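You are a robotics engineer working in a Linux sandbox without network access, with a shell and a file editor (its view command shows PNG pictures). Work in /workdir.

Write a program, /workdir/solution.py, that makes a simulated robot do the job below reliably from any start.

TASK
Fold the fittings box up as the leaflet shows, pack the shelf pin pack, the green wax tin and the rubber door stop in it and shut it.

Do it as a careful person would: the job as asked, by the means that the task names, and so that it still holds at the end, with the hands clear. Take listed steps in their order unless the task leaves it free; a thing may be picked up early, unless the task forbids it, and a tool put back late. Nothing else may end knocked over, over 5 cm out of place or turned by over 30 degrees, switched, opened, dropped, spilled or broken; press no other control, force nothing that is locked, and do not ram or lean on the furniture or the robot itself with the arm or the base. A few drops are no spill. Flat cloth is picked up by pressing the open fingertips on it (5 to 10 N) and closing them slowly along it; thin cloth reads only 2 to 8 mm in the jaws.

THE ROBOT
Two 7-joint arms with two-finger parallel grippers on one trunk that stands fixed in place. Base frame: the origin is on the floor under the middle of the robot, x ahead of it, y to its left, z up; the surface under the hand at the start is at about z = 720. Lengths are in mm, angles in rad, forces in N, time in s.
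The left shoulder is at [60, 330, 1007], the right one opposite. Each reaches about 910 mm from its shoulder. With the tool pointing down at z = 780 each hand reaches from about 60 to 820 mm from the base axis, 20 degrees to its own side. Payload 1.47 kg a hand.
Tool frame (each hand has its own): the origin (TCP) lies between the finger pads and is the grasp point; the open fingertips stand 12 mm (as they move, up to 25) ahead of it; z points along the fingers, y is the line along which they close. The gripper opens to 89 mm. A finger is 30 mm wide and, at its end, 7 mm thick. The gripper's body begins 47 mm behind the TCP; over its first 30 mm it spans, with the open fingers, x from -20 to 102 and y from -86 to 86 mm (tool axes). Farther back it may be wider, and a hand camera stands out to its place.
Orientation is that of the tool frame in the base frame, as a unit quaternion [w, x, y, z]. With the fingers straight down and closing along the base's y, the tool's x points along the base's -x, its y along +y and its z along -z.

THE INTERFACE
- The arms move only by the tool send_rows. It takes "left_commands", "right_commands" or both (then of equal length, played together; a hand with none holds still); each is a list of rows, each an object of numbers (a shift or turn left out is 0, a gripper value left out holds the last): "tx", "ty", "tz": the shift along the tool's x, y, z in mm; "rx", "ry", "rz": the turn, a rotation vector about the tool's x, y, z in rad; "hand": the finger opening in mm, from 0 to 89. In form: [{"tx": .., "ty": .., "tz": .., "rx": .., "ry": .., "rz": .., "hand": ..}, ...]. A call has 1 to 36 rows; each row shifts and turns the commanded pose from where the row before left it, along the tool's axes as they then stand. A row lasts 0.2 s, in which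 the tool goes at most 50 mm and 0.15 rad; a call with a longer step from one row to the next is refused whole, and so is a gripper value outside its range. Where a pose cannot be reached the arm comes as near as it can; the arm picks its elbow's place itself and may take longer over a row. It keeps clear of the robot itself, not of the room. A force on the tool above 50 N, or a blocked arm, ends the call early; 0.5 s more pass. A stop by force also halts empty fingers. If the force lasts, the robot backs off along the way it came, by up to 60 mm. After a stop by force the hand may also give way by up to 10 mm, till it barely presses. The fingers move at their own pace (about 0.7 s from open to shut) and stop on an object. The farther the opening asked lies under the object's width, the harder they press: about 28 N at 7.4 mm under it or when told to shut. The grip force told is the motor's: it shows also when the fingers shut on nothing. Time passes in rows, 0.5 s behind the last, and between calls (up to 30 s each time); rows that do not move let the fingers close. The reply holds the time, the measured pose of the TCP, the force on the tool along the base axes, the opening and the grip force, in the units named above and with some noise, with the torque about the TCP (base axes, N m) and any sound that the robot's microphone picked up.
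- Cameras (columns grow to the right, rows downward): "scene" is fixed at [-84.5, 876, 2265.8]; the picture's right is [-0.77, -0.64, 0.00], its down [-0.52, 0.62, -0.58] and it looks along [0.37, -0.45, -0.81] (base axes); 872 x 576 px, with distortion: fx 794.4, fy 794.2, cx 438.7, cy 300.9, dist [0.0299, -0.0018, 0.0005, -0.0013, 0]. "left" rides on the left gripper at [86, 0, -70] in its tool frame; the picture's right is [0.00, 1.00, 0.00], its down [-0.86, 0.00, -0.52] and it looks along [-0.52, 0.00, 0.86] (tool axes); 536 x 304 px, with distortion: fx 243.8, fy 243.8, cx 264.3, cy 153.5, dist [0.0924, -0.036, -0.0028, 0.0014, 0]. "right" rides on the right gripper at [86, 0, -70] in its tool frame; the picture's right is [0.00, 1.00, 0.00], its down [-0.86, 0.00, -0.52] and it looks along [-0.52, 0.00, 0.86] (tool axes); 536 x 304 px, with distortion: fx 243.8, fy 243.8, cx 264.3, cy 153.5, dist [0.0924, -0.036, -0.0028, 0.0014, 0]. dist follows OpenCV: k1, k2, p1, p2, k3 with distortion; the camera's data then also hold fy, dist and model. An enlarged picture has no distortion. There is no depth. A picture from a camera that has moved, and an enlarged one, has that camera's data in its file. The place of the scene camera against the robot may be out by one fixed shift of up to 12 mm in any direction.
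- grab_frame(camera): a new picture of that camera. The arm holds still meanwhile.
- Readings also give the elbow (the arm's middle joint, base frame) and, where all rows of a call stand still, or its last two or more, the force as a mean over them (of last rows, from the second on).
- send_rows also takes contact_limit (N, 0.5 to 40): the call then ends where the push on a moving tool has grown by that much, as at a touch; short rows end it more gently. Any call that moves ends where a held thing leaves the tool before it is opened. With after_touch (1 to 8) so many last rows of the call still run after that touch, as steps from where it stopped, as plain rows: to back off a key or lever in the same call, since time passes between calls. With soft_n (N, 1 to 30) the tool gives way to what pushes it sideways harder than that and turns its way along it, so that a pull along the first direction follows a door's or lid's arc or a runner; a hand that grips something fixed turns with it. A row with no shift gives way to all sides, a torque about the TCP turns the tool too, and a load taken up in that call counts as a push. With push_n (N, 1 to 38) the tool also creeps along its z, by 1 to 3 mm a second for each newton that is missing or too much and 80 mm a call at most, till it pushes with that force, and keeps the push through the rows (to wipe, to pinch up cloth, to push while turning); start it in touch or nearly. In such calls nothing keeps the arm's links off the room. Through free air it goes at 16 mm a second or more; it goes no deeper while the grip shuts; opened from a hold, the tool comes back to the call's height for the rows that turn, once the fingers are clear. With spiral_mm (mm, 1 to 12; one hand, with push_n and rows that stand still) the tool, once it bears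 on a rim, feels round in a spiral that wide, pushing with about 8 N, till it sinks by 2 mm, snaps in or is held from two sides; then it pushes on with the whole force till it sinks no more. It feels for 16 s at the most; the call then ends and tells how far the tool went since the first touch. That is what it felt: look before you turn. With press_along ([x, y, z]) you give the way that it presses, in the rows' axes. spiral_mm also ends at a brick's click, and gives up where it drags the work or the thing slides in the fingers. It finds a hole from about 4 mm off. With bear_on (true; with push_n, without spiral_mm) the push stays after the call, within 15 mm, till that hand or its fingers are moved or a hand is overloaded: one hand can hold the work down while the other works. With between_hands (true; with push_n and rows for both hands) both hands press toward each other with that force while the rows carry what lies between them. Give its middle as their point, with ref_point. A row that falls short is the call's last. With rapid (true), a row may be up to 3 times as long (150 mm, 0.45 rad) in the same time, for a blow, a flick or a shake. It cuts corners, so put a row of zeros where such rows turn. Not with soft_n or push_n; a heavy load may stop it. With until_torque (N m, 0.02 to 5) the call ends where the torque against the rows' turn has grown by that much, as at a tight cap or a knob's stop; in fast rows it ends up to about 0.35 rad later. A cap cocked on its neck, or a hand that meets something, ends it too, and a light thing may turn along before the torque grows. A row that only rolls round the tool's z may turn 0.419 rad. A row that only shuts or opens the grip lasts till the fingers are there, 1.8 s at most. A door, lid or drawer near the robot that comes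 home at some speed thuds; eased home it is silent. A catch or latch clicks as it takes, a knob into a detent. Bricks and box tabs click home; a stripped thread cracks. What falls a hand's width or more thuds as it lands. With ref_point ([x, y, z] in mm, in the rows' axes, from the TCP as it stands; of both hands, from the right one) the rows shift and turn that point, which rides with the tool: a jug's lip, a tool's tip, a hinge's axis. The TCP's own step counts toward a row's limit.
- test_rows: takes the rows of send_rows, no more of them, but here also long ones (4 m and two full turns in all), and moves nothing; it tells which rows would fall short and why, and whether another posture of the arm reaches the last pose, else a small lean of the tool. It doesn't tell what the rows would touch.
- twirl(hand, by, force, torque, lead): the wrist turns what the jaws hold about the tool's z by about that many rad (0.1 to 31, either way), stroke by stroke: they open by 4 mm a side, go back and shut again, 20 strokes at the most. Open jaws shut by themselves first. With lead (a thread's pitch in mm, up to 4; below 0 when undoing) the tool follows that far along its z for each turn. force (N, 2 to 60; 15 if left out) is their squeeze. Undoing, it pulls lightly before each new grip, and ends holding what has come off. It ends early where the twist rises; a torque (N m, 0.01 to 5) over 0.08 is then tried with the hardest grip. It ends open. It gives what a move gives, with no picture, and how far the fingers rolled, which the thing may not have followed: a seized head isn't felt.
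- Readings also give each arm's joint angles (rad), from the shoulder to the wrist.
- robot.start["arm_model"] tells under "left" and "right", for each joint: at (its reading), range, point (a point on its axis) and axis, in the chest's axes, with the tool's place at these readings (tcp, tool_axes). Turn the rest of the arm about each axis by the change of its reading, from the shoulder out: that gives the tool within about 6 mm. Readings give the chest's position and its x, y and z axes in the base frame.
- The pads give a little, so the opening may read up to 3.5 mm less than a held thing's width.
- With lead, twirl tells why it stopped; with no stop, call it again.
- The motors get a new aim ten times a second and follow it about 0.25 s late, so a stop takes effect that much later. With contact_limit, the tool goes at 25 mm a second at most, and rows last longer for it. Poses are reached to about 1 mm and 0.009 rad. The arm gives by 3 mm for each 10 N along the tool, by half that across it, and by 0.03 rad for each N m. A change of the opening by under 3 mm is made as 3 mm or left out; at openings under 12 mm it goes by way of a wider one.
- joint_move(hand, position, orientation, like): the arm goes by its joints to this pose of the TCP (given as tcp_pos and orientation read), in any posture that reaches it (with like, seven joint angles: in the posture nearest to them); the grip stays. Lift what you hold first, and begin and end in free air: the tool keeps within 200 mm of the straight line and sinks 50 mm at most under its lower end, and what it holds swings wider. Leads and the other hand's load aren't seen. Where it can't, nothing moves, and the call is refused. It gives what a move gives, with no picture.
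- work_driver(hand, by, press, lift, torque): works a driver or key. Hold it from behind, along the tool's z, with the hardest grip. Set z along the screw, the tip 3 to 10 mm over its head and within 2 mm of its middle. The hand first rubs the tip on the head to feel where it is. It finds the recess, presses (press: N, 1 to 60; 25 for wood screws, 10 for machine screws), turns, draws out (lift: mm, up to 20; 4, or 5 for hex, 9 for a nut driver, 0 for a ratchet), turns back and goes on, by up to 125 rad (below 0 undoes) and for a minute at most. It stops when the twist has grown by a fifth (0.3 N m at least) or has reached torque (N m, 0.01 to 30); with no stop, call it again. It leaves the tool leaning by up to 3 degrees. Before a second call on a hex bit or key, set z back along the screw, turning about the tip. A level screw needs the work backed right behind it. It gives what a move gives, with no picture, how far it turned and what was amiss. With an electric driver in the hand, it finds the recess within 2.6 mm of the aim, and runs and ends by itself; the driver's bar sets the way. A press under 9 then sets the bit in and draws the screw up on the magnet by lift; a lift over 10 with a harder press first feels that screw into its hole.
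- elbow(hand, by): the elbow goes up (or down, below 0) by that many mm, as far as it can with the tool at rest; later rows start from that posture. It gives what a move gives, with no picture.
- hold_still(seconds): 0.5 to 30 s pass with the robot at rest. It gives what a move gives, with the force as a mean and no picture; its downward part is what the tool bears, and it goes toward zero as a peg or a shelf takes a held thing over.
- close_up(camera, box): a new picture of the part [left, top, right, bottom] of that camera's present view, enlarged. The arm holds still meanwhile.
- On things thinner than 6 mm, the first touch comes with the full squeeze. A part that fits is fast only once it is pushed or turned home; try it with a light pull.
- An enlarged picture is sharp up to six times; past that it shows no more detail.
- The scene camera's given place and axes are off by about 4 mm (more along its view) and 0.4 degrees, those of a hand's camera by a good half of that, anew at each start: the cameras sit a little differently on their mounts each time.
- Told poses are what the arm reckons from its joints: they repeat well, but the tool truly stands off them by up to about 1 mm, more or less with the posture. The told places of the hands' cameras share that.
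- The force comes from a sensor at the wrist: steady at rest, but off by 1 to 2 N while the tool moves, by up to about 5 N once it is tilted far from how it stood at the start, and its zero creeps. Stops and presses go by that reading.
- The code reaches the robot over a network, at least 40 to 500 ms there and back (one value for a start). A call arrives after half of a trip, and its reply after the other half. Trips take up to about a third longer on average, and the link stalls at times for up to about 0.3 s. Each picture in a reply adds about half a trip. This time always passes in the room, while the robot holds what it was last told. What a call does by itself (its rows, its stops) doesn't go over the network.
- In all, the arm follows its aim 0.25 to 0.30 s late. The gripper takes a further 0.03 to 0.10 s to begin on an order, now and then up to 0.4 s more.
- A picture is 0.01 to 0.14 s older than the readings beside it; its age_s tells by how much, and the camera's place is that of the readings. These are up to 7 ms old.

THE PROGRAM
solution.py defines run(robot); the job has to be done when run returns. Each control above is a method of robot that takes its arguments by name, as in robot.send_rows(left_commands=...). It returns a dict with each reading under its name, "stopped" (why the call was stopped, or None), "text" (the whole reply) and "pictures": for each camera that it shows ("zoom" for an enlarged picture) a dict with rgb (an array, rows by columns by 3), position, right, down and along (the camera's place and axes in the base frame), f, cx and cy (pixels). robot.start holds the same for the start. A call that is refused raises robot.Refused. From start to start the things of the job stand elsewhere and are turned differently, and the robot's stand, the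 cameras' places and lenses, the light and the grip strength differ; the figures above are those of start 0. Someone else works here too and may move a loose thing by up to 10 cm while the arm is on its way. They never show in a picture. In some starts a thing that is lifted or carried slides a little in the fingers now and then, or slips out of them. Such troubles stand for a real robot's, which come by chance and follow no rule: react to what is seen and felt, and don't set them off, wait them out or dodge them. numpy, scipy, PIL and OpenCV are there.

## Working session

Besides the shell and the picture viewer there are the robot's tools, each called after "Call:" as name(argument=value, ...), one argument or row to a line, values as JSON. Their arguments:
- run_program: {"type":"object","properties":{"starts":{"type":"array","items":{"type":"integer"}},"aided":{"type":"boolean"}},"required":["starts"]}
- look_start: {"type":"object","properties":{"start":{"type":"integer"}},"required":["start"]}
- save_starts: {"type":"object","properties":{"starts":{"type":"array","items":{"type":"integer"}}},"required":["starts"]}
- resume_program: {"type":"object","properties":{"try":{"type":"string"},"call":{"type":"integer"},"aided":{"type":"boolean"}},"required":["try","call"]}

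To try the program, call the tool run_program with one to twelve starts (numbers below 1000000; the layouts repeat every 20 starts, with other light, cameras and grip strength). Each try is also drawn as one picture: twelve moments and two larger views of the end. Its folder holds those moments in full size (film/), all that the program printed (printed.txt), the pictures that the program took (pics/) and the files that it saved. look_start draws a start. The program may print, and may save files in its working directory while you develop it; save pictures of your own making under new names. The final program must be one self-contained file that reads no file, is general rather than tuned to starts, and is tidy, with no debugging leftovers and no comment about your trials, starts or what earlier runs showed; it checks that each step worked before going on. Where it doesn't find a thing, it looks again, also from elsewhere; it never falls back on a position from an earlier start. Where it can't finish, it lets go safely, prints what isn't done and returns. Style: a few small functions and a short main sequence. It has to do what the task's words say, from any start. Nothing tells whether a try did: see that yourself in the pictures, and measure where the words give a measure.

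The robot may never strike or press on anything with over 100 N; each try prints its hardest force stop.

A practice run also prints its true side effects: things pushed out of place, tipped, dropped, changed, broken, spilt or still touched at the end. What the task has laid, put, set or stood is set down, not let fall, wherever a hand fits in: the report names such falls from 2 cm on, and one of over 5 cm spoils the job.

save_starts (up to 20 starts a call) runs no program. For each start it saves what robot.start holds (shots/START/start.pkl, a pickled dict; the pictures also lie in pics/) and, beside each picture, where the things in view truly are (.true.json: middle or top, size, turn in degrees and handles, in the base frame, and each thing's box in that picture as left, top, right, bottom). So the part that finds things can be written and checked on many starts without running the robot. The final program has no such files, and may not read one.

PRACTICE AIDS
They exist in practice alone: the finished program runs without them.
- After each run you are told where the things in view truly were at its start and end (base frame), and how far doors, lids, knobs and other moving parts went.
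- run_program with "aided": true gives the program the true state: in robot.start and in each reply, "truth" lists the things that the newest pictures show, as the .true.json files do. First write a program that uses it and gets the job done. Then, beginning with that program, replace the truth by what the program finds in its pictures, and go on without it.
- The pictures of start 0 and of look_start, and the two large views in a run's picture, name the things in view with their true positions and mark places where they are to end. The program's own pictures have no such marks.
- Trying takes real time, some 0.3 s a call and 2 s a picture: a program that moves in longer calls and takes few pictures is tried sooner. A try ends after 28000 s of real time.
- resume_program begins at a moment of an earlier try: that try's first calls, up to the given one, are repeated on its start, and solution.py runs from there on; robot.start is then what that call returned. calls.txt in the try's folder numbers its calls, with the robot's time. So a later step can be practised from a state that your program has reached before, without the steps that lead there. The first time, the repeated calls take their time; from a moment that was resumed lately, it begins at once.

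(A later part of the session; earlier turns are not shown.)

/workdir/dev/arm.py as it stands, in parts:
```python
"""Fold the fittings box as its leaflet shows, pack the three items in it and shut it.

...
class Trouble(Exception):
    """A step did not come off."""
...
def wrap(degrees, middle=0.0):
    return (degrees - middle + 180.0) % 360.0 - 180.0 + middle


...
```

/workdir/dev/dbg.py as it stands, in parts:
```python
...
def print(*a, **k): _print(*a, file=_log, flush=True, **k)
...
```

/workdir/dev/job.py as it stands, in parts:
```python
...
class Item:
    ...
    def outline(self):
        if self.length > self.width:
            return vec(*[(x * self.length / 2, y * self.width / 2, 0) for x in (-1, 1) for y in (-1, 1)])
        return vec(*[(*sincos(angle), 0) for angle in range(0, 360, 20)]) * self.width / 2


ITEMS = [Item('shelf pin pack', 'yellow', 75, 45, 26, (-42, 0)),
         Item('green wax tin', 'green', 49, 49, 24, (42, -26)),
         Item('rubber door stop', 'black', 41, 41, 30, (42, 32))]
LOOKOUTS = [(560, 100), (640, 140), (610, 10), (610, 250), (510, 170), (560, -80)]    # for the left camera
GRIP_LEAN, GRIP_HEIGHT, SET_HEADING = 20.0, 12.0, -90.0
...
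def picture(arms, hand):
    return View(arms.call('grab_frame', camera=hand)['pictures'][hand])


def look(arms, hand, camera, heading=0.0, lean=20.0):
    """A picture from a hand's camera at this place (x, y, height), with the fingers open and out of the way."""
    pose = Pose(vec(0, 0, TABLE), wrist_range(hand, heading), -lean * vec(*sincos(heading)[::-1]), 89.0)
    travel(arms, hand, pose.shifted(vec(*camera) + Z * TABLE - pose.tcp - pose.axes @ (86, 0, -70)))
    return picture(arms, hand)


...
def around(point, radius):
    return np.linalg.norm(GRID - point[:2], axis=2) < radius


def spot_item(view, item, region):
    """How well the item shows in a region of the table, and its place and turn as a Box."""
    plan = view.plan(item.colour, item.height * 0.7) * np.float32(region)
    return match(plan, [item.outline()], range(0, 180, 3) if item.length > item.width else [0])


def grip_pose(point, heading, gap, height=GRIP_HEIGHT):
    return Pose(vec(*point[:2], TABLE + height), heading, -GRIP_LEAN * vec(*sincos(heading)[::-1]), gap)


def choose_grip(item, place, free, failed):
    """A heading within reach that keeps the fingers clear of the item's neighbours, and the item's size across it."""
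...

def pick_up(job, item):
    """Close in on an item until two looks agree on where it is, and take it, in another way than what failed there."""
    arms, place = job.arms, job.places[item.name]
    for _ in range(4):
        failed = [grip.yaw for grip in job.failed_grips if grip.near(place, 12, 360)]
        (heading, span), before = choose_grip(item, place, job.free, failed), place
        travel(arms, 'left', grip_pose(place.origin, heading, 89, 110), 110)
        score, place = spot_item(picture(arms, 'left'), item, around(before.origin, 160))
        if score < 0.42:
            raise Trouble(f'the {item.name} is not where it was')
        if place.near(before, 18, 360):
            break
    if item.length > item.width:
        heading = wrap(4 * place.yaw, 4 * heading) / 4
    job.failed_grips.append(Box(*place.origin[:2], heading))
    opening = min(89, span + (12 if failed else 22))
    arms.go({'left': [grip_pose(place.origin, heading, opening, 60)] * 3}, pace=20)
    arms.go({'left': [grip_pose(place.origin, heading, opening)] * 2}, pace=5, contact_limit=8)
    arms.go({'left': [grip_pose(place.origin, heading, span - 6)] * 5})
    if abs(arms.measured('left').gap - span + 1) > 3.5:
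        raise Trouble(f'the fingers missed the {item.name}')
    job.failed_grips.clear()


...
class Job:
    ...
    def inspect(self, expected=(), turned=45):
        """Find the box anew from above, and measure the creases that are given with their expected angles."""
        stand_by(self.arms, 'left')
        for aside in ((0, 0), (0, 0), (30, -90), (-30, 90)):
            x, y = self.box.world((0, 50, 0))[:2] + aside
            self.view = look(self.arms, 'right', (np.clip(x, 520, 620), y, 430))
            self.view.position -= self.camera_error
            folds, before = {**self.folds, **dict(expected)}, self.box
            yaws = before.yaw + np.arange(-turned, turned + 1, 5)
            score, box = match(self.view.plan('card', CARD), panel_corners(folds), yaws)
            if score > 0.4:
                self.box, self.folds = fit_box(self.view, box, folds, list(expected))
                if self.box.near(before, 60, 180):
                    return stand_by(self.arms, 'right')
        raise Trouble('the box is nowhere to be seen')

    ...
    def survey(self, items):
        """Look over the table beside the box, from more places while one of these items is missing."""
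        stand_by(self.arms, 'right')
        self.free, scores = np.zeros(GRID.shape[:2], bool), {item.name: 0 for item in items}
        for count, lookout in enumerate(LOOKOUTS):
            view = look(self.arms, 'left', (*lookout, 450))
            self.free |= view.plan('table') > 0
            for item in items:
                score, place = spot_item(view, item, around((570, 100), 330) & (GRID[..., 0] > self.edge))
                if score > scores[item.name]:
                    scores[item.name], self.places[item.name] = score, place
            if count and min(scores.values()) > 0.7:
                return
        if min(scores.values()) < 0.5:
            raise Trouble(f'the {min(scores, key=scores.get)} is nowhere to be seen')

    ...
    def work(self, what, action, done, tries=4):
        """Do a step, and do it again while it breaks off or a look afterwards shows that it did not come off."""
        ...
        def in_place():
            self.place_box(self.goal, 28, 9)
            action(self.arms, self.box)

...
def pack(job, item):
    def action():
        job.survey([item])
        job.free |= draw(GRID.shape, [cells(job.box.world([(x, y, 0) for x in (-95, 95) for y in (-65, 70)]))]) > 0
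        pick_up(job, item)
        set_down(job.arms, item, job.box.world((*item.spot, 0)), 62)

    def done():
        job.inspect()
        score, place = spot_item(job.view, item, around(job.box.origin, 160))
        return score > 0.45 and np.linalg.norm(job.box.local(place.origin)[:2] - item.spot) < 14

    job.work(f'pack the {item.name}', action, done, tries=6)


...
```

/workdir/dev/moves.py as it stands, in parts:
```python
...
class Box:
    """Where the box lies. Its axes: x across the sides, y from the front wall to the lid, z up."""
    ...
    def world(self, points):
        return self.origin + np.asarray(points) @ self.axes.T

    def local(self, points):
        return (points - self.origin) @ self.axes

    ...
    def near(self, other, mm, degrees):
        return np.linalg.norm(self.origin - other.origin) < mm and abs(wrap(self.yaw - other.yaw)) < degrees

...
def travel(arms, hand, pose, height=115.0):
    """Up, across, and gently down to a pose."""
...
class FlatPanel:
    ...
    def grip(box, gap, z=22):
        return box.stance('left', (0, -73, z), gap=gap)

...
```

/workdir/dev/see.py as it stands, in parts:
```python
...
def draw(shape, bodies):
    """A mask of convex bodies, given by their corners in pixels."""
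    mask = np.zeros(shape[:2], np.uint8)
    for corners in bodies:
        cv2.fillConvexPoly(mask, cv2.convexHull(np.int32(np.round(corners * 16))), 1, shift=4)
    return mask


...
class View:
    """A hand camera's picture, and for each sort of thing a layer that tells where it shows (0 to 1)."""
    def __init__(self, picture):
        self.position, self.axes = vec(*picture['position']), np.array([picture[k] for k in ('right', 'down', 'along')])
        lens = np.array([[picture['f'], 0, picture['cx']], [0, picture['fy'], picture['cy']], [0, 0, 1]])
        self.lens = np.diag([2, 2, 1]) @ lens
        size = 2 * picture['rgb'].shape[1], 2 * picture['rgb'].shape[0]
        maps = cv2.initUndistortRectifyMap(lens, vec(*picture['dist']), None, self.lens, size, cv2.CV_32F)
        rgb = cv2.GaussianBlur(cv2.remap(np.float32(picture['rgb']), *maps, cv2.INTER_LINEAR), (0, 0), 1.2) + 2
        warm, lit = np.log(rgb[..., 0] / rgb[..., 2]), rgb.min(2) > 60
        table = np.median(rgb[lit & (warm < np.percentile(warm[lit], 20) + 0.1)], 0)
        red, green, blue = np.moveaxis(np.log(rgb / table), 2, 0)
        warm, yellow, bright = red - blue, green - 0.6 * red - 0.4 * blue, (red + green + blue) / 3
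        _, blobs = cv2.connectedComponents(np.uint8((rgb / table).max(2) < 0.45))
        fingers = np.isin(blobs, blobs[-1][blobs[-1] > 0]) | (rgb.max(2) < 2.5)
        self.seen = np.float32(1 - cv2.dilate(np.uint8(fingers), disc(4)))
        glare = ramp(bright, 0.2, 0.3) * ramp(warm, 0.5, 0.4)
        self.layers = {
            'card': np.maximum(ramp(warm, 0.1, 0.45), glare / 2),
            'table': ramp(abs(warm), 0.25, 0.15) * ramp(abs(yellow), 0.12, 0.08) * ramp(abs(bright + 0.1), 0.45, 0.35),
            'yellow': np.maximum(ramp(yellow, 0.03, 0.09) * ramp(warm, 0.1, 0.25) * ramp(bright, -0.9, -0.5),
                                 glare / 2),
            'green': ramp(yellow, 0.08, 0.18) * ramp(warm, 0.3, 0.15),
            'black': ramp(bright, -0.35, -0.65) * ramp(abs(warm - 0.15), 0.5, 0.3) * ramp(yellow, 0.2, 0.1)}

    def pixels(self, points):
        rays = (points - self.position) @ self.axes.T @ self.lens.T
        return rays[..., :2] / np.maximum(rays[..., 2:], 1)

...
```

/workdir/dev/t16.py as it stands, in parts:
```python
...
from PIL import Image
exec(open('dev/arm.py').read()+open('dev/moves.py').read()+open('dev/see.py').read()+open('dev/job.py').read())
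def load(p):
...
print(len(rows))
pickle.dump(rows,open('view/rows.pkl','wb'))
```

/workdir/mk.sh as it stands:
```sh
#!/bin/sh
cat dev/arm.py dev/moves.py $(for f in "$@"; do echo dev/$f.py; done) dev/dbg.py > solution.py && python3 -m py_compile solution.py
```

```bash
cd /workdir; cat > dev/t17.py <<'E'
import sys, glob, json, re, os, pickle
import numpy as np
from PIL import Image
src=open('dev/see.py').read().replace("        glare = ramp","        self.feat=np.dstack([warm,yellow,bright]); self.rgb=rgb; self.table=table\n        glare = ramp")
exec(open('dev/arm.py').read()+open('dev/moves.py').read()+src+open('dev/job.py').read())
np.set_printoptions(precision=2,suppress=True,linewidth=200)
def load(p):
    d=json.load(open(p[:-4]+'.json')); d['rgb']=np.array(Image.open(p).convert('RGB')); return d
rows=pickle.load(open('view/rows.pkl','rb'))
seen=set()
for p,T in rows:
    pk,bx=T['shelf pin pack'],T['fittings box']
    box=Box(*bx['centre'][:2],bx['yaw']); pl=Box(*pk['centre'][:2],pk['yaw'])
    if np.linalg.norm(box.local(pl.origin)[:2]-(-42,0))>15 or pk['centre'][2]>742: continue
    if T.get('fittings box back wall',{}).get('now',0)>10: continue
    key=(p.split('/')[1],p.split('_')[-1])
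    c=load(p); key+=(round(c['position'][1]/30),)
    if key in seen: continue
    seen.add(key)
    v=View(c)
    m=draw(v.seen.shape,[v.pixels(pl.world(ITEMS[0].outline()*0.8+Z*29))])>0
    f=draw(v.seen.shape,[v.pixels(box.world([(x,y,3) for x in (-12,10) for y in (-45,45)]))])>0
    if m.sum()<50 or f.sum()<50: continue
    sc,place=spot_item(v,ITEMS[0],around(box.origin,160))
    print(p[5:].replace('/pics',''),f'{sc:.2f}','pack',np.median(v.feat[m],0),np.median(v.rgb[m],0).round(),'card',np.median(v.feat[f],0),np.median(v.rgb[f],0).round())
E
python3 dev/t17.py
```

```text
074_start12/474_right.png 0.57 pack [0.61 0.1  0.23] [248. 213. 132.] card [0.58 0.01 0.03] [206. 164. 114.]
074_start12/479_left.png 0.82 pack [0.73 0.12 0.11] [235. 199. 116.] card [0.55 0.01 0.09] [217. 178. 129.]
074_start12/482_left.png 0.83 pack [0.78 0.14 0.09] [238. 201. 111.] card [0.56 0.01 0.08] [220. 181. 130.]
074_start12/509_left.png 0.74 pack [0.72 0.11 0.13] [248. 209. 115.] card [0.7  0.1  0.15] [252. 214. 124.]
074_start18/468_right.png 0.78 pack [0.7 0.1 0.2] [233. 222. 146.] card [ 0.59  0.01 -0.05] [177. 163. 130.]
074_start18/473_left.png 0.89 pack [0.71 0.17 0.05] [248. 230. 133.] card [ 0.56  0.01 -0.06] [216. 182. 137.]
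074_start18/476_left.png 0.87 pack [0.81 0.17 0.02] [242. 217. 117.] card [ 0.57  0.01 -0.04] [215. 182. 132.]
074_start2/511_right.png 0.82 pack [1.09 0.21 0.18] [219. 194.  91.] card [0.61 0.01 0.  ] [162. 138. 109.]
074_start2/516_left.png 0.88 pack [1.06 0.21 0.09] [192. 168.  80.] card [0.59 0.01 0.01] [151. 129. 101.]
074_start2/519_left.png 0.85 pack [1.22 0.27 0.  ] [170. 147.  59.] card [ 0.59  0.01 -0.01] [136. 117.  91.]
074_start2/522_left.png 0.26 pack [ 1.1   0.22 -0.1 ] [138. 121.  57.] card [ 0.62  0.   -0.1 ] [120. 101.  77.]
074_start6/468_right.png 0.61 pack [0.63 0.08 0.21] [228. 205. 130.] card [ 0.59  0.01 -0.05] [177. 151. 107.]
074_start6/473_left.png 0.87 pack [0.8  0.13 0.05] [225. 208. 118.] card [ 0.57  0.01 -0.05] [188. 169. 126.]
074_start6/476_left.png 0.83 pack [ 0.9   0.18 -0.  ] [235. 219. 112.] card [ 0.58  0.01 -0.06] [203. 182. 130.]
074_start9/540_right.png 0.66 pack [0.87 0.15 0.21] [215. 188.  95.] card [ 0.61  0.01 -0.01] [162. 136.  91.]
074_start9/545_left.png 0.74 pack [0.93 0.23 0.09] [245. 213. 101.] card [ 0.6   0.01 -0.03] [197. 161. 115.]
074_start9/548_left.png 0.74 pack [1.08 0.29 0.03] [246. 215.  88.] card [ 0.61  0.02 -0.04] [199. 162. 115.]
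077_start5/693_right.png 0.56 pack [0.75 0.11 0.23] [224. 189. 105.] card [0.61 0.02 0.01] [177. 142.  95.]
077_start5/698_left.png 0.70 pack [0.75 0.13 0.13] [214. 182. 101.] card [0.59 0.02 0.04] [187. 152. 105.]
077_start5/701_left.png 0.68 pack [0.82 0.15 0.14] [231. 197. 103.] card [0.59 0.02 0.05] [199. 162. 112.]
077_start7/604_right.png 0.56 pack [1.05 0.21 0.17] [231. 189.  76.] card [0.62 0.01 0.05] [179. 143.  94.]
077_start7/609_left.png 0.66 pack [1.   0.22 0.11] [236. 196.  83.] card [0.61 0.02 0.03] [193. 154. 103.]
077_start7/612_left.png 0.65 pack [1.17 0.26 0.06] [226. 183.  68.] card [ 0.62  0.02 -0.  ] [177. 140.  92.]
077_start9/560_right.png 0.68 pack [0.86 0.15 0.22] [224. 196.  98.] card [ 0.62  0.02 -0.02] [167. 140.  93.]
077_start9/566_left.png 0.74 pack [0.96 0.23 0.08] [244. 211.  97.] card [ 0.6   0.01 -0.01] [201. 165. 118.]
077_start9/569_left.png 0.74 pack [1.11 0.28 0.02] [243. 211.  86.] card [ 0.6   0.01 -0.02] [202. 165. 117.]
080_start11/465_right.png 0.65 pack [0.62 0.08 0.14] [210. 177. 115.] card [ 0.67  0.02 -0.23] [154. 120.  78.]
080_start11/470_left.png 0.84 pack [0.77 0.13 0.07] [238. 197. 108.] card [0.56 0.01 0.06] [220. 177. 126.]
080_start11/473_left.png 0.85 pack [0.86 0.15 0.02] [235. 193.  98.] card [0.56 0.01 0.04] [216. 172. 123.]
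080_start11/477_left.png 0.31 pack [ 1.05  0.19 -0.  ] [209. 170.  60.] card [ 0.65  0.02 -0.2 ] [146. 113.  69.]
080_start19/469_right.png 0.72 pack [0.8  0.13 0.22] [240. 205. 109.] card [ 0.67  0.02 -0.15] [161. 130.  85.]
080_start19/474_left.png 0.71 pack [0.84 0.15 0.08] [195. 169.  87.] card [0.58 0.01 0.07] [177. 149. 104.]
080_start19/477_left.png 0.73 pack [0.96 0.18 0.04] [187. 161.  75.] card [0.59 0.01 0.03] [165. 138.  97.]
080_start5/512_right.png 0.55 pack [0.74 0.11 0.23] [204. 172.  97.] card [0.62 0.02 0.02] [162. 130.  87.]
080_start5/517_left.png 0.71 pack [0.75 0.13 0.12] [220. 188. 104.] card [0.58 0.01 0.06] [197. 161. 112.]
080_start5/520_left.png 0.68 pack [0.83 0.16 0.11] [232. 199. 101.] card [0.59 0.02 0.05] [204. 166. 115.]
082_start20/466_right.png 0.75 pack [0.88 0.15 0.17] [226. 190.  97.] card [ 0.64  0.01 -0.1 ] [162. 131.  89.]
082_start20/471_left.png 0.79 pack [1.01 0.2  0.03] [197. 171.  79.] card [ 0.59  0.01 -0.02] [164. 140. 101.]
082_start20/474_left.png 0.77 pack [1.16 0.25 0.03] [205. 178.  73.] card [ 0.6   0.01 -0.05] [161. 137.  98.]
082_start21/536_right.png 0.72 pack [0.71 0.11 0.16] [235. 205. 127.] card [ 0.6   0.01 -0.07] [184. 152. 110.]
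082_start21/541_left.png 0.85 pack [0.76 0.16 0.06] [246. 208. 113.] card [ 0.58  0.01 -0.06] [208. 166. 119.]
082_start21/544_left.png 0.83 pack [0.9  0.17 0.03] [234. 192.  96.] card [ 0.6   0.01 -0.07] [196. 155. 105.]
082_start21/571_left.png 0.21 pack [ 0.71  0.12 -0.19] [182. 153.  89.] card [ 0.57  0.01 -0.14] [184. 147. 104.]
082_start23/503_right.png 0.68 pack [0.82 0.14 0.21] [238. 200. 107.] card [ 0.62  0.02 -0.  ] [183. 147. 101.]
082_start23/508_left.png 0.77 pack [0.92 0.17 0.11] [225. 194.  98.] card [ 0.6   0.01 -0.04] [176. 148. 106.]
082_start23/511_left.png 0.76 pack [1.02 0.21 0.06] [202. 173.  80.] card [ 0.61  0.01 -0.04] [162. 136.  96.]
082_start23/538_left.png 0.25 pack [ 1.26  0.27 -0.29] [155. 131.  43.] card [ 0.61  0.02 -0.09] [146. 122.  84.]
082_start24/422_right.png 0.65 pack [0.97 0.18 0.25] [220. 193.  88.] card [ 0.71  0.03 -0.16] [138. 116.  73.]
082_start24/427_left.png 0.58 pack [1.07 0.27 0.09] [228. 198.  78.] card [ 0.63  0.02 -0.01] [183. 147.  98.]
082_start24/430_left.png 0.60 pack [1.22 0.3  0.06] [228. 192.  67.] card [ 0.63  0.02 -0.03] [175. 141.  93.]
082_start30/523_right.png 0.78 pack [0.94 0.17 0.23] [228. 196. 100.] card [0.61 0.01 0.01] [166. 138. 105.]
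082_start30/528_left.png 0.84 pack [1.23 0.26 0.05] [215. 197.  84.] card [ 0.61  0.01 -0.05] [159. 144. 114.]
082_start30/531_left.png 0.80 pack [ 1.39  0.32 -0.01] [183. 167.  60.] card [ 0.62  0.01 -0.06] [135. 122.  96.]
087_start28/468_right.png 0.84 pack [0.82 0.14 0.11] [240. 214. 119.] card [ 0.59  0.01 -0.07] [187. 161. 119.]
087_start28/473_left.png 0.85 pack [0.84 0.14 0.07] [210. 189. 102.] card [ 0.57  0.01 -0.01] [178. 155. 113.]
087_start28/476_left.png 0.84 pack [0.93 0.17 0.03] [220. 197.  98.] card [ 0.57  0.01 -0.  ] [190. 167. 122.]
087_start28/503_left.png 0.58 pack [0.83 0.13 0.13] [213. 192. 106.] card [ 0.65  0.07 -0.24] [143. 126.  83.]
087_start33/470_right.png 0.67 pack [0.99 0.19 0.22] [193. 165.  78.] card [ 0.63  0.02 -0.01] [140. 115.  81.]
087_start33/476_left.png 0.80 pack [1.09 0.22 0.09] [218. 192.  87.] card [ 0.6   0.01 -0.01] [169. 147. 110.]
087_start33/479_left.png 0.76 pack [1.25 0.28 0.01] [211. 184.  70.] card [ 0.59  0.01 -0.  ] [168. 145. 110.]
087_start34/448_right.png 0.83 pack [0.75 0.12 0.19] [240. 211. 126.] card [ 0.6   0.01 -0.07] [181. 150. 112.]
087_start34/453_left.png 0.88 pack [0.88 0.16 0.04] [220. 196. 106.] card [ 0.57  0.01 -0.01] [190. 164. 126.]
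087_start34/456_left.png 0.86 pack [0.98 0.2  0.  ] [231. 206. 102.] card [ 0.57  0.01 -0.01] [202. 175. 133.]
087_start36/429_right.png 0.65 pack [0.74 0.11 0.24] [233. 194. 104.] card [ 0.61  0.01 -0.02] [175. 139.  93.]
087_start36/434_left.png 0.80 pack [0.9  0.16 0.09] [200. 177.  89.] card [ 0.59  0.01 -0.03] [162. 140.  98.]
087_start36/437_left.png 0.79 pack [0.98 0.21 0.02] [237. 213.  97.] card [ 0.58  0.01 -0.03] [200. 173. 123.]
087_start37/424_right.png 0.58 pack [1.06 0.21 0.15] [211. 180.  77.] card [ 0.65  0.02 -0.05] [152. 126.  85.]
087_start37/430_left.png 0.65 pack [1.03 0.2  0.15] [221. 186.  82.] card [ 0.62  0.02 -0.03] [164. 134.  91.]
087_start37/433_left.png 0.65 pack [1.17 0.25 0.07] [229. 192.  74.] card [ 0.63  0.02 -0.06] [169. 139.  94.]
087_start37/436_left.png 0.49 pack [1.03 0.2  0.23] [245. 203.  85.] card [ 0.85  0.13 -0.22] [141. 116.  66.]
087_start44/442_right.png 0.67 pack [0.86 0.15 0.27] [231. 198. 100.] card [ 0.66  0.02 -0.11] [149. 121.  83.]
087_start44/447_left.png 0.71 pack [1.15 0.25 0.09] [224. 187.  71.] card [ 0.61  0.01 -0.02] [169. 139.  93.]
087_start44/450_left.png 0.68 pack [1.33 0.32 0.  ] [222. 184.  59.] card [ 0.6   0.02 -0.01] [172. 141.  95.]
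087_start55/522_right.png 0.71 pack [0.78 0.13 0.15] [234. 199. 110.] card [ 0.61  0.02 -0.07] [180. 146. 102.]
087_start55/527_left.png 0.79 pack [0.87 0.15 0.14] [238. 205. 110.] card [0.58 0.01 0.03] [193. 162. 120.]
087_start55/530_left.png 0.78 pack [0.92 0.17 0.04] [230. 198. 102.] card [ 0.59  0.01 -0.05] [189. 158. 117.]
093_start278/566_right.png 0.22 pack [0.45 0.04 0.13] [244. 224. 166.] card [0.53 0.   0.06] [236. 203. 152.]
093_start278/571_left.png 0.86 pack [0.58 0.12 0.07] [252. 230. 143.] card [0.55 0.01 0.  ] [240. 199. 141.]
093_start278/574_left.png 0.83 pack [0.65 0.11 0.05] [247. 217. 130.] card [ 0.56  0.01 -0.03] [226. 188. 132.]
093_start278/577_left.png 0.77 pack [ 0.81  0.17 -0.03] [251. 224. 113.] card [ 0.59  0.02 -0.18] [209. 172. 118.]
093_start278/601_left.png 0.73 pack [ 0.85  0.16 -0.02] [245. 211. 107.] card [ 0.58  0.01 -0.12] [209. 172. 119.]
093_start278/613_right.png 0.20 pack [0.45 0.04 0.14] [220. 202. 151.] card [0.54 0.   0.06] [212. 182. 136.]
```

```bash
cd /workdir; python3 - <<'E'
s=open('dev/job.py').read()
old=s[s.index("    def done():\n        job.inspect()\n        score, place = spot_item(job.view"):s.index("    job.work(f'pack the")]
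new='''    def in_place(view):
        score, place = spot_item(view, item, around(job.box.origin, 160))
        return score > 0.45 and np.linalg.norm(job.box.local(place.origin)[:2] - item.spot) < 14

    def done():
        job.inspect()
        return in_place(job.view) or any(in_place(look(job.arms, 'left', lookout)) for lookout in LOOKOUTS[:3])

'''
s=s.replace(old,new)
s=s.replace("LOOKOUTS = [(560, 100), (640, 140), (610, 10), (610, 250), (510, 170), (560, -80)]    # for the left camera",
 "LOOKOUTS = [(x, y, 450) for x, y in ((560, 100), (640, 140), (610, 10), (610, 250), (510, 170), (560, -80))]")
s=s.replace("look(self.arms, 'left', (*lookout, 450))","look(self.arms, 'left', lookout)")
old=s[s.index("def pick_up"):s.index("    opening = min(89")]
new='''def pick_up(job, item):
    """Close in on an item until two looks agree on where it is, and take it, in another way than what failed there."""
    arms, place = job.arms, job.places[item.name]
    for _ in range(4):
        failed = [grip.yaw for grip in job.tried_grips if grip.near(place, 18, 360)]
        (heading, span), before = choose_grip(item, place, job.free, failed), place
        job.tried_grips.append(Box(*place.origin[:2], heading))
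        travel(arms, 'left', grip_pose(place.origin, heading, 89, 110), 110)
        score, place = spot_item(picture(arms, 'left'), item, around(before.origin, 160))
        if score < 0.42:
            raise Trouble(f'the {item.name} is not where it was')
        if place.near(before, 18, 360):
            break
    if item.length > item.width:
        heading = wrap(4 * place.yaw, 4 * heading) / 4
'''
s=s.replace(old,new).replace('failed_grips','tried_grips')
open('dev/job.py','w').write(s)
E
./mk.sh see job e
```

```text
(no output)
```

Call:
resume_program(
  try="092_start278",
  call=480,
  aided=true,
)

```text
start 278: the program ran to its end; ended at 1529 s after 134 calls; force stops 0; side effects: none; picture: runs/094_start278/film.png
truly, at the start (base frame, mm): fittings box middle [608.0, -254.0, 722.0], turned -136.0 degrees; shelf pin pack middle [568.0, 54.0, 733.0], turned 164.0 degrees; fittings box inside top [609.0, -255.0, 723.0], turned -136.0 degrees; green wax tin middle [425.0, 180.0, 732.0], turned -28.0 degrees; rubber door stop middle [728.0, 185.0, 735.0], turned -152.0 degrees; watch cushion middle [433.0, 270.0, 737.0], turned -90.0 degrees; fittings box inner wall middle [503.0, -146.0, 722.0], turned to 0.0 degrees (shut 90.0, open 0.0); fittings box wall top middle [521.0, -164.0, 722.0], turned to 0.0 degrees (shut 90.0, open 0.0); watch cushion middle [513.0, 270.0, 737.0], turned -90.0 degrees; fittings box front wall middle [539.0, -182.0, 722.0], turned to -0.0 degrees (shut 90.0, open 0.0); fittings box right front ear middle [448.0, -267.0, 722.0], turned to -0.0 degrees (shut 90.0, open 0.0); short divider middle [565.0, 340.0, 753.0], turned 0.0 degrees; watch cushion middle [593.0, 270.0, 737.0], turned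 -90.0 degrees; short divider middle [565.0, 370.0, 753.0], turned 0.0 degrees; fittings box left front ear middle [627.0, -94.0, 722.0], turned to -0.0 degrees (shut 90.0, open 0.0); fittings box right side middle [519.0, -340.0, 722.0], turned to -0.0 degrees (shut 90.0, open 0.0)
truly, at the end (base frame, mm): fittings box middle [544.0, -15.0, 721.0], turned -180.0 degrees; shelf pin pack middle [589.0, -19.0, 736.0], turned 90.0 degrees; rubber door stop middle [504.0, -54.0, 738.0], turned 175.0 degrees; fittings box wall top middle [544.0, 59.0, 766.0], turned to 94.0 degrees (shut 90.0, open 0.0); fittings box front wall middle [544.0, 62.0, 744.0], turned to 89.4 degrees (shut 90.0, open 0.0); watch cushion middle [593.0, 270.0, 737.0], turned -90.0 degrees; short divider middle [565.0, 340.0, 753.0], turned 0.0 degrees; short divider middle [565.0, 370.0, 753.0], turned 0.0 degrees; fittings box right side middle [442.0, -15.0, 744.0], turned to 90.9 degrees (shut 90.0, open 0.0); short divider middle [565.0, 400.0, 753.0], turned 0.0 degrees; fittings box lid middle [544.0, -22.0, 766.0], turned to 93.3 degrees (shut 90.0, open 0.0); ring pad middle [673.0, 270.0, 735.0], turned -90.0 degrees; long divider middle [565.0, 430.0, 753.0], turned 0.0 degrees; long divider middle [565.0, 460.0, 753.0], turned 0.0 degrees; fittings box left side middle [645.0, -15.0, 744.0], turned to 90.9 degrees (shut 90.0, open 0.0); fittings box back wall middle [544.0, -92.0, 744.0], turned to 87.2 degrees (shut 90.0, open 0.0)
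truly, parts that move: fittings box inner wall turns from 90 (shut) to 0 (open) degrees: 0 at the start, 0 to 88.6 on the way, 85.1 at the end; fittings box wall top turns from 90 (shut) to 0 (open) degrees: 0 at the start, 0 to 94 on the way, 94 at the end; fittings box front wall turns from 90 (shut) to 0 (open) degrees: -0 at the start, -0 to 90.5 on the way, 89.4 at the end; fittings box right front ear turns from 90 (shut) to 0 (open) degrees: -0 at the start, -0 to -0 on the way, -0 at the end; fittings box left front ear turns from 90 (shut) to 0 (open) degrees: -0 at the start, -0 to -0 on the way, -0 at the end; fittings box right side turns from 90 (shut) to 0 (open) degrees: -0 at the start, -0 to 90.9 on the way, 90.9 at the end; fittings box right back ear turns from 90 (shut) to 0 (open) degrees: 88.4 at the start, 88.4 to 90.1 on the way, 89.4 at the end; fittings box lid flap turns from 90 (shut) to 0 (open) degrees: 55 at the start, 55 to 103.7 on the way, 86.2 at the end
```

```bash
cd /workdir; cat runs/094_start278/log.txt | grep -v "travel:\|stand_by" | cut -c1-170 | head -64; ./mk.sh see job
```

```text
[483] picture:824<look:831 grab_frame  
   fit 0.68 err [ 2.6 -3.4] -0.3 
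[488] picture:824<look:831 grab_frame  
   spot pack 0.88 err [-3.  3.] 2
[491] picture:824<look:831 grab_frame  
   spot pack 0.87 err [-3.  3.] 2
[494] picture:824<pick_up:893 grab_frame  
   spot pack 0.84 err [-3.  3.] 2
[495] pick_up:901<action:1167 L(57,-186,60.0) F(-0,-0,-1) w88.8   
[496] pick_up:902<action:1167 L(57,-186,12.1) F(-0,-0,-1) w88.8   
[497] pick_up:903<action:1167 L(57,-186,13.1) F(-1,-0,-1) w74.8  pack=(487,166,738,92,0) 
[498] set_down:915<action:1168 L(-44,4,75.2) F(-0,-0,-1) w74.8  Lback_ear=90 pack=(588,-24,800,89,0) 
[499] set_down:918<action:1168 L(-44,4,11.4) F(-0,-0,-0) w74.4  pack=(588,-24,736,89,0) STOP stopped in row 18 (left hand): the force on the tool changed by as much as wa
[500] set_down:921<action:1168 L(-43,4,109.5) F(-0,-0,-1) w88.8   
[506] picture:824<look:831 grab_frame  
   fit 0.68 err [ 2.  -3.6] 0.0 
   spot pack 0.41 err [ 4. -4.] 7
[511] picture:824<look:831 grab_frame  
   spot pack 0.81 err [-2.  2.] -2
[514] picture:824<look:831 grab_frame  
   spot tin 0.84 err [-3.  4.]
[517] picture:824<look:831 grab_frame  
   spot tin 0.82 err [-3.  4.]
[520] picture:824<pick_up:893 grab_frame  
   spot tin 0.77 err [-1.  2.]
[521] pick_up:901<action:1167 L(120,-202,60.1) F(-1,-0,-1) w70.4   
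[522] pick_up:902<action:1167 L(120,-201,12.2) F(-1,-0,-1) w70.4   
[523] pick_up:903<action:1167 L(120,-201,12.7) F(-1,-1,-1) w48.8  tin=(424,181,735,332,0) 
[524] set_down:915<action:1168 L(41,-21,75.3) F(-0,-0,-1) w48.8  tin=(503,0,797,324,0) 
[525] set_down:918<action:1168 L(40,-22,12.9) F(-1,0,-0) w48.8  tin=(504,1,735,324,0) STOP stopped in row 18 (left hand): the force on the tool changed by as much as was 
[526] set_down:921<action:1168 L(41,-22,110.2) F(-1,-0,-1) w62.8   
[532] picture:824<look:831 grab_frame  
   fit 0.65 err [ 2.  -3.4] -0.3 
   spot tin 0.75 err [ 3. -3.]
[537] picture:824<look:831 grab_frame  
[540] picture:824<look:831 grab_frame  
   spot stop 0.85 err [-6.  1.]
[543] picture:824<pick_up:893 grab_frame  
   spot stop 0.87 err [-4.  1.]
[544] pick_up:901<action:1167 L(-181,-206,60.6) F(-1,-0,-1) w63.2   
[545] pick_up:902<action:1167 L(-181,-205,12.1) F(-1,-0,-0) w63.2   
[546] pick_up:903<action:1167 L(-182,-206,13.0) F(-1,-0,-1) w40.4  stop=(726,184,736,207,0) 
[547] set_down:915<action:1168 L(40,36,74.8) F(-1,-1,-2) w40.4  stop=(504,-58,798,175,0) 
[548] set_down:918<action:1168 L(39,36,14.6) F(-1,-1,-0) w40.4  stop=(504,-58,738,175,0) STOP stopped in row 18 (left hand): the force on the tool changed by as much as w
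[549] set_down:921<action:1168 L(39,36,109.9) F(-0,-0,-1) w54.8   
[555] picture:824<look:831 grab_frame  
   fit 0.65 err [ 2.4 -3.6] 0.0 
   spot stop 0.79 err [ 2. -4.]
[561] hold:301<action:1188 L(-42,-67,58.7) F(-0,-0,-1)   
[562] hold:302<action:1188 L(-43,-67,49.2) F(-1,-0,11)   
[563] press:294<hold:303 L(-43,-66,48.3) F(0,-0,23)  front_wall=90 
[564] press:294<hold:303 L(-43,-66,47.9) F(0,-1,27)  inner_wall=85 wall_top=94 
[568] crease_back_wall:577<action:1190 L(-43,-66,47.9) F(0,-1,27) R(94,180,18.0) F(-1,1,0) w40.4   
[569] crease_back_wall:578<action:1190 L(-42,-66,47.9) F(0,-1,28) R(97,180,17.9) F(3,1,0) w3.2  Rlid_wing=90 
[570] crease_back_wall:579<action:1190 L(-43,-66,47.9) F(0,-0,27) R(96,64,103.9) F(1,3,3) w2.8  back_wall=87 lid=3 Rback_ear=89 
[571] crease_back_wall:581<action:1190 L(-43,-66,48.0) F(-0,-1,27) R(97,138,259.3) F(0,0,1) w40.0  back_wall=34 Rback_ear=89 
[575] swing_lid:608<action:1191 L(-43,-66,48.0) F(0,-1,28) R(-1,268,56.2) F(1,-0,-0)   
[576] swing_lid:609<action:1191 L(-43,-66,48.0) F(-0,-1,27) R(-1,240,44.9) F(1,-0,0)   
[577] swing_lid:610<action:1191 L(-43,-66,48.0) F(0,-1,27) R(-1,86,165.4) F(0,1,-0)  back_wall=84 lid=7 
[578] swing_lid:611<action:1191 L(-43,-66,48.1) F(-0,-1,28) R(-1,76,83.6) F(-1,1,2) w85.6  back_wall=91 lid=27 Rback_ear=90 
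[579] release:309<swing_lid:612 L(-43,-67,59.4) F(-0,-1,-0)  front_wall=89 
[580] swing_lid:613<action:1191 L(-1,-125,80.3) F(-0,-0,-0)  lid=26 box=(545,-18,721,180,0) pack=(590,-22,736,90,0) stop=(506,-57,738,175,0) 
[581] swing_lid:614<action:1191 R(-1,53,56.5) F(0,0,2) w83.2  lid=64 box=(544,-13,721,180,0) pack=(590,-19,736,90,0) tin=(504,5,735,325,0) stop=(506,-53,738,175,0) 
[582] tuck_flap:629<action:1192 L(-2,-83,112.7) F(-0,-1,-0)   
```

View /workdir/runs/094_start278/film.png

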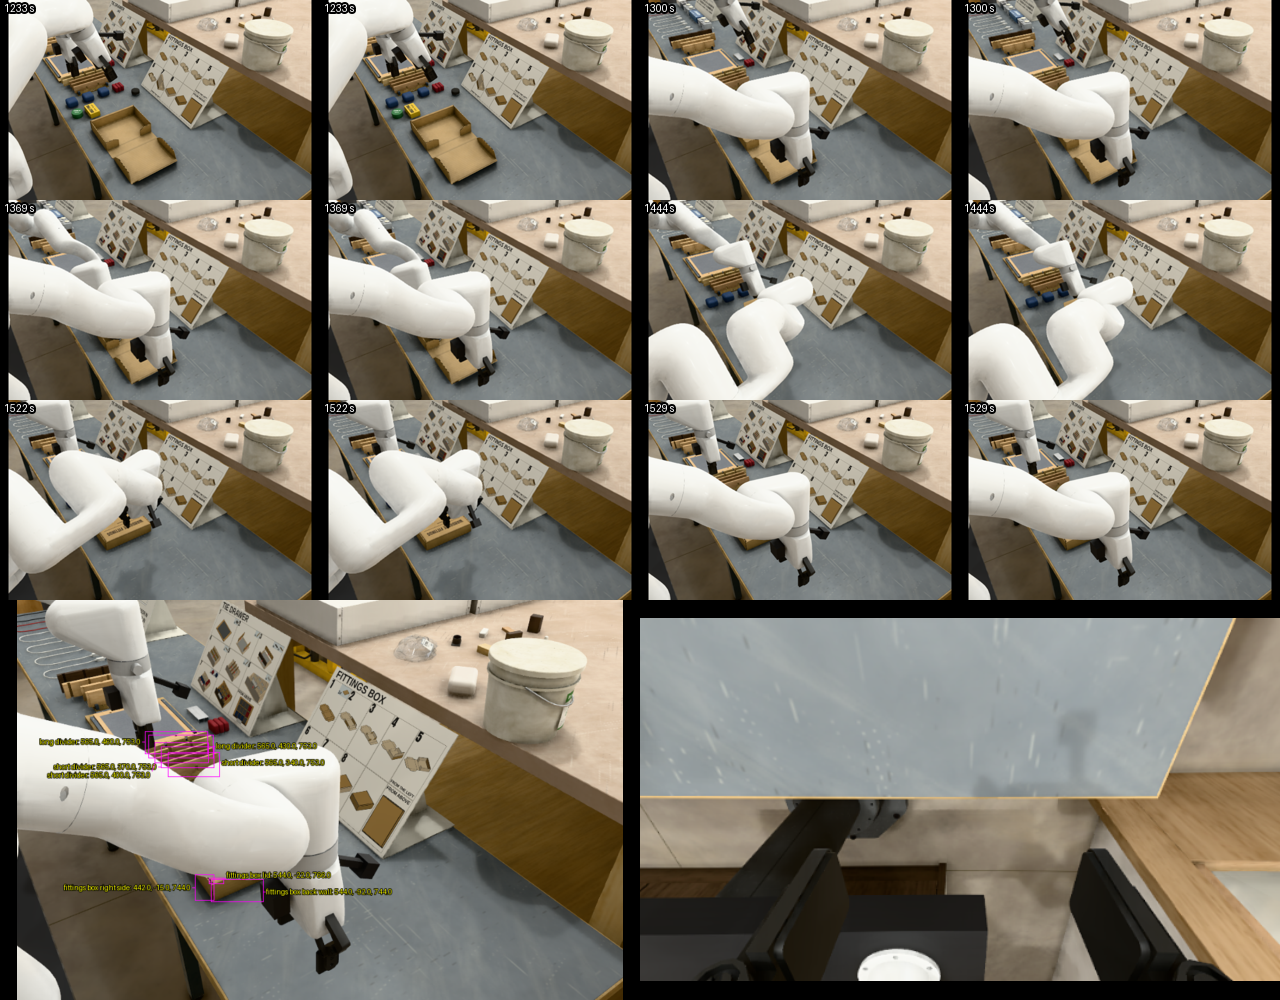

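```bash
cd /workdir; cat dev/arm.py dev/moves.py dev/see.py dev/job.py > solution.py; python3 -m py_compile solution.py; awk 'length>120' solution.py; python3 -m pyflakes solution.py 2>&1 | head; cp solution.py dev/final_095.py; diff dev/final_092.py solution.py
```

```text
python3.13: No module named pyflakes
817c817
< LOOKOUTS = [(560, 100), (640, 140), (610, 10), (610, 250), (510, 170), (560, -80)]    # for the left camera
---
> LOOKOUTS = [(x, y, 450) for x, y in ((560, 100), (640, 140), (610, 10), (610, 250), (510, 170), (560, -80))]
865,866c865,866
< def grip_heading(item, place, free):
<     """A heading within reach that puts the fingers across the item and clear of its neighbours."""
---
> def choose_grip(item, place, free, failed):
>     """A heading within reach that keeps the fingers clear of the item's neighbours, and the item's size across it."""
870,881c870,887
<         return wrap(2 * place.yaw, 2 * (outward - 30)) / 2
< 
<     def crowding(heading):
<         feet = [[(x, side * (item.width / 2 + y), 0) for x in (-24, 20) for y in (8, 30)] for side in (-1, 1)]
<         return 1 - free[draw(free.shape, cells(Box(*place.origin[:2], heading).world(feet))) > 0].mean()
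< 
<     headings = outward + np.arange(-45 if np.linalg.norm(away) > 660 else -120, 46, 15)
<     return min(headings, key=lambda heading: crowding(heading) + abs(heading - SET_HEADING) / 1000)
< 
< 
< def pick_up(arms, item, place, free):
<     """Close in on an item until two looks agree on where it is, and take it."""
---
>         grips = [(wrap(2 * (place.yaw + twist), 2 * (outward - 30)) / 2, span)
>                  for twist, span in ((0, item.width), (90, item.length))]
>     else:
>         grips = [(outward + twist, item.width) for twist in range(-45 if np.linalg.norm(away) > 660 else -120, 46, 15)]
> 
>     def drawbacks(grip):
>         heading, span = grip
>         feet = [[(x, side * (span / 2 + y), 0) for x in (-24, 20) for y in (8, 30)] for side in (-1, 1)]
>         crowding = 1 - free[draw(free.shape, cells(Box(*place.origin[:2], heading).world(feet))) > 0].mean()
>         repeats = sum(abs(wrap(2 * (heading - other))) < 70 for other in failed)
>         return crowding + repeats + span / 160 + abs(heading - SET_HEADING) / 1000
> 
>     return min(grips, key=drawbacks)
> 
> 
> def pick_up(job, item):
>     """Close in on an item until two looks agree on where it is, and take it, in another way than what failed there."""
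>     arms, place = job.arms, job.places[item.name]
883c889,891
<         heading, before = grip_heading(item, place, free), place
---
>         failed = [grip.yaw for grip in job.tried_grips if grip.near(place, 18, 360)]
>         (heading, span), before = choose_grip(item, place, job.free, failed), place
>         job.tried_grips.append(Box(*place.origin[:2], heading))
888c896
<         if np.linalg.norm(place.origin - before.origin) < 18:
---
>         if place.near(before, 18, 360):
891,895c899,904
<         heading = wrap(2 * place.yaw, 2 * heading) / 2
<     arms.go({'left': [grip_pose(place.origin, heading, item.width + 22, 60)] * 3}, pace=20)
<     arms.go({'left': [grip_pose(place.origin, heading, item.width + 22)] * 2}, pace=5, contact_limit=8)
<     arms.go({'left': [grip_pose(place.origin, heading, item.width - 6)] * 5})
<     if abs(arms.measured('left').gap - item.width + 1) > 3.5:
---
>         heading = wrap(4 * place.yaw, 4 * heading) / 4
>     opening = min(89, span + (12 if failed else 22))
>     arms.go({'left': [grip_pose(place.origin, heading, opening, 60)] * 3}, pace=20)
>     arms.go({'left': [grip_pose(place.origin, heading, opening)] * 2}, pace=5, contact_limit=8)
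>     arms.go({'left': [grip_pose(place.origin, heading, span - 6)] * 5})
>     if abs(arms.measured('left').gap - span + 1) > 3.5:
896a906
>     job.tried_grips.clear()
901a912
>     heading = SET_HEADING + 90 * (held.gap > item.width)
904c915
<         arms.go({'left': [held.raised(TABLE + height), grip_pose(point, SET_HEADING, held.gap, height)]}, pace=20)
---
>         arms.go({'left': [held.raised(TABLE + height), grip_pose(point, heading, held.gap, height)]}, pace=20)
909c920
<     opened = replace(arms.aim['left'], gap=item.width + 14)
---
>     opened = replace(arms.aim['left'], gap=held.gap + 20)
946c957
<         self.places = {}
---
>         self.places, self.tried_grips = {}, []
980c991
<             view = look(self.arms, 'left', (*lookout, 450))
---
>             view = look(self.arms, 'left', lookout)
1041c1052
<             pick_up(job.arms, item, job.places[item.name], job.free)
---
>             pick_up(job, item)
1155,1156c1166,1167
<         floor = draw(GRID.shape, [cells(job.box.world([(x, y, 0) for x in (-95, 95) for y in (-65, 70)]))]) > 0
<         pick_up(job.arms, item, job.places[item.name], job.free | floor)
---
>         job.free |= draw(GRID.shape, [cells(job.box.world([(x, y, 0) for x in (-95, 95) for y in (-65, 70)]))]) > 0
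>         pick_up(job, item)
1158a1170,1173
>     def in_place(view):
>         score, place = spot_item(view, item, around(job.box.origin, 160))
>         return score > 0.45 and np.linalg.norm(job.box.local(place.origin)[:2] - item.spot) < 14
> 
1161,1162c1176
<         score, place = spot_item(job.view, item, around(job.box.origin, 160))
<         return score > 0.45 and np.linalg.norm(job.box.local(place.origin)[:2] - item.spot) < 14
---
>         return in_place(job.view) or any(in_place(look(job.arms, 'left', lookout)) for lookout in LOOKOUTS[:3])
```

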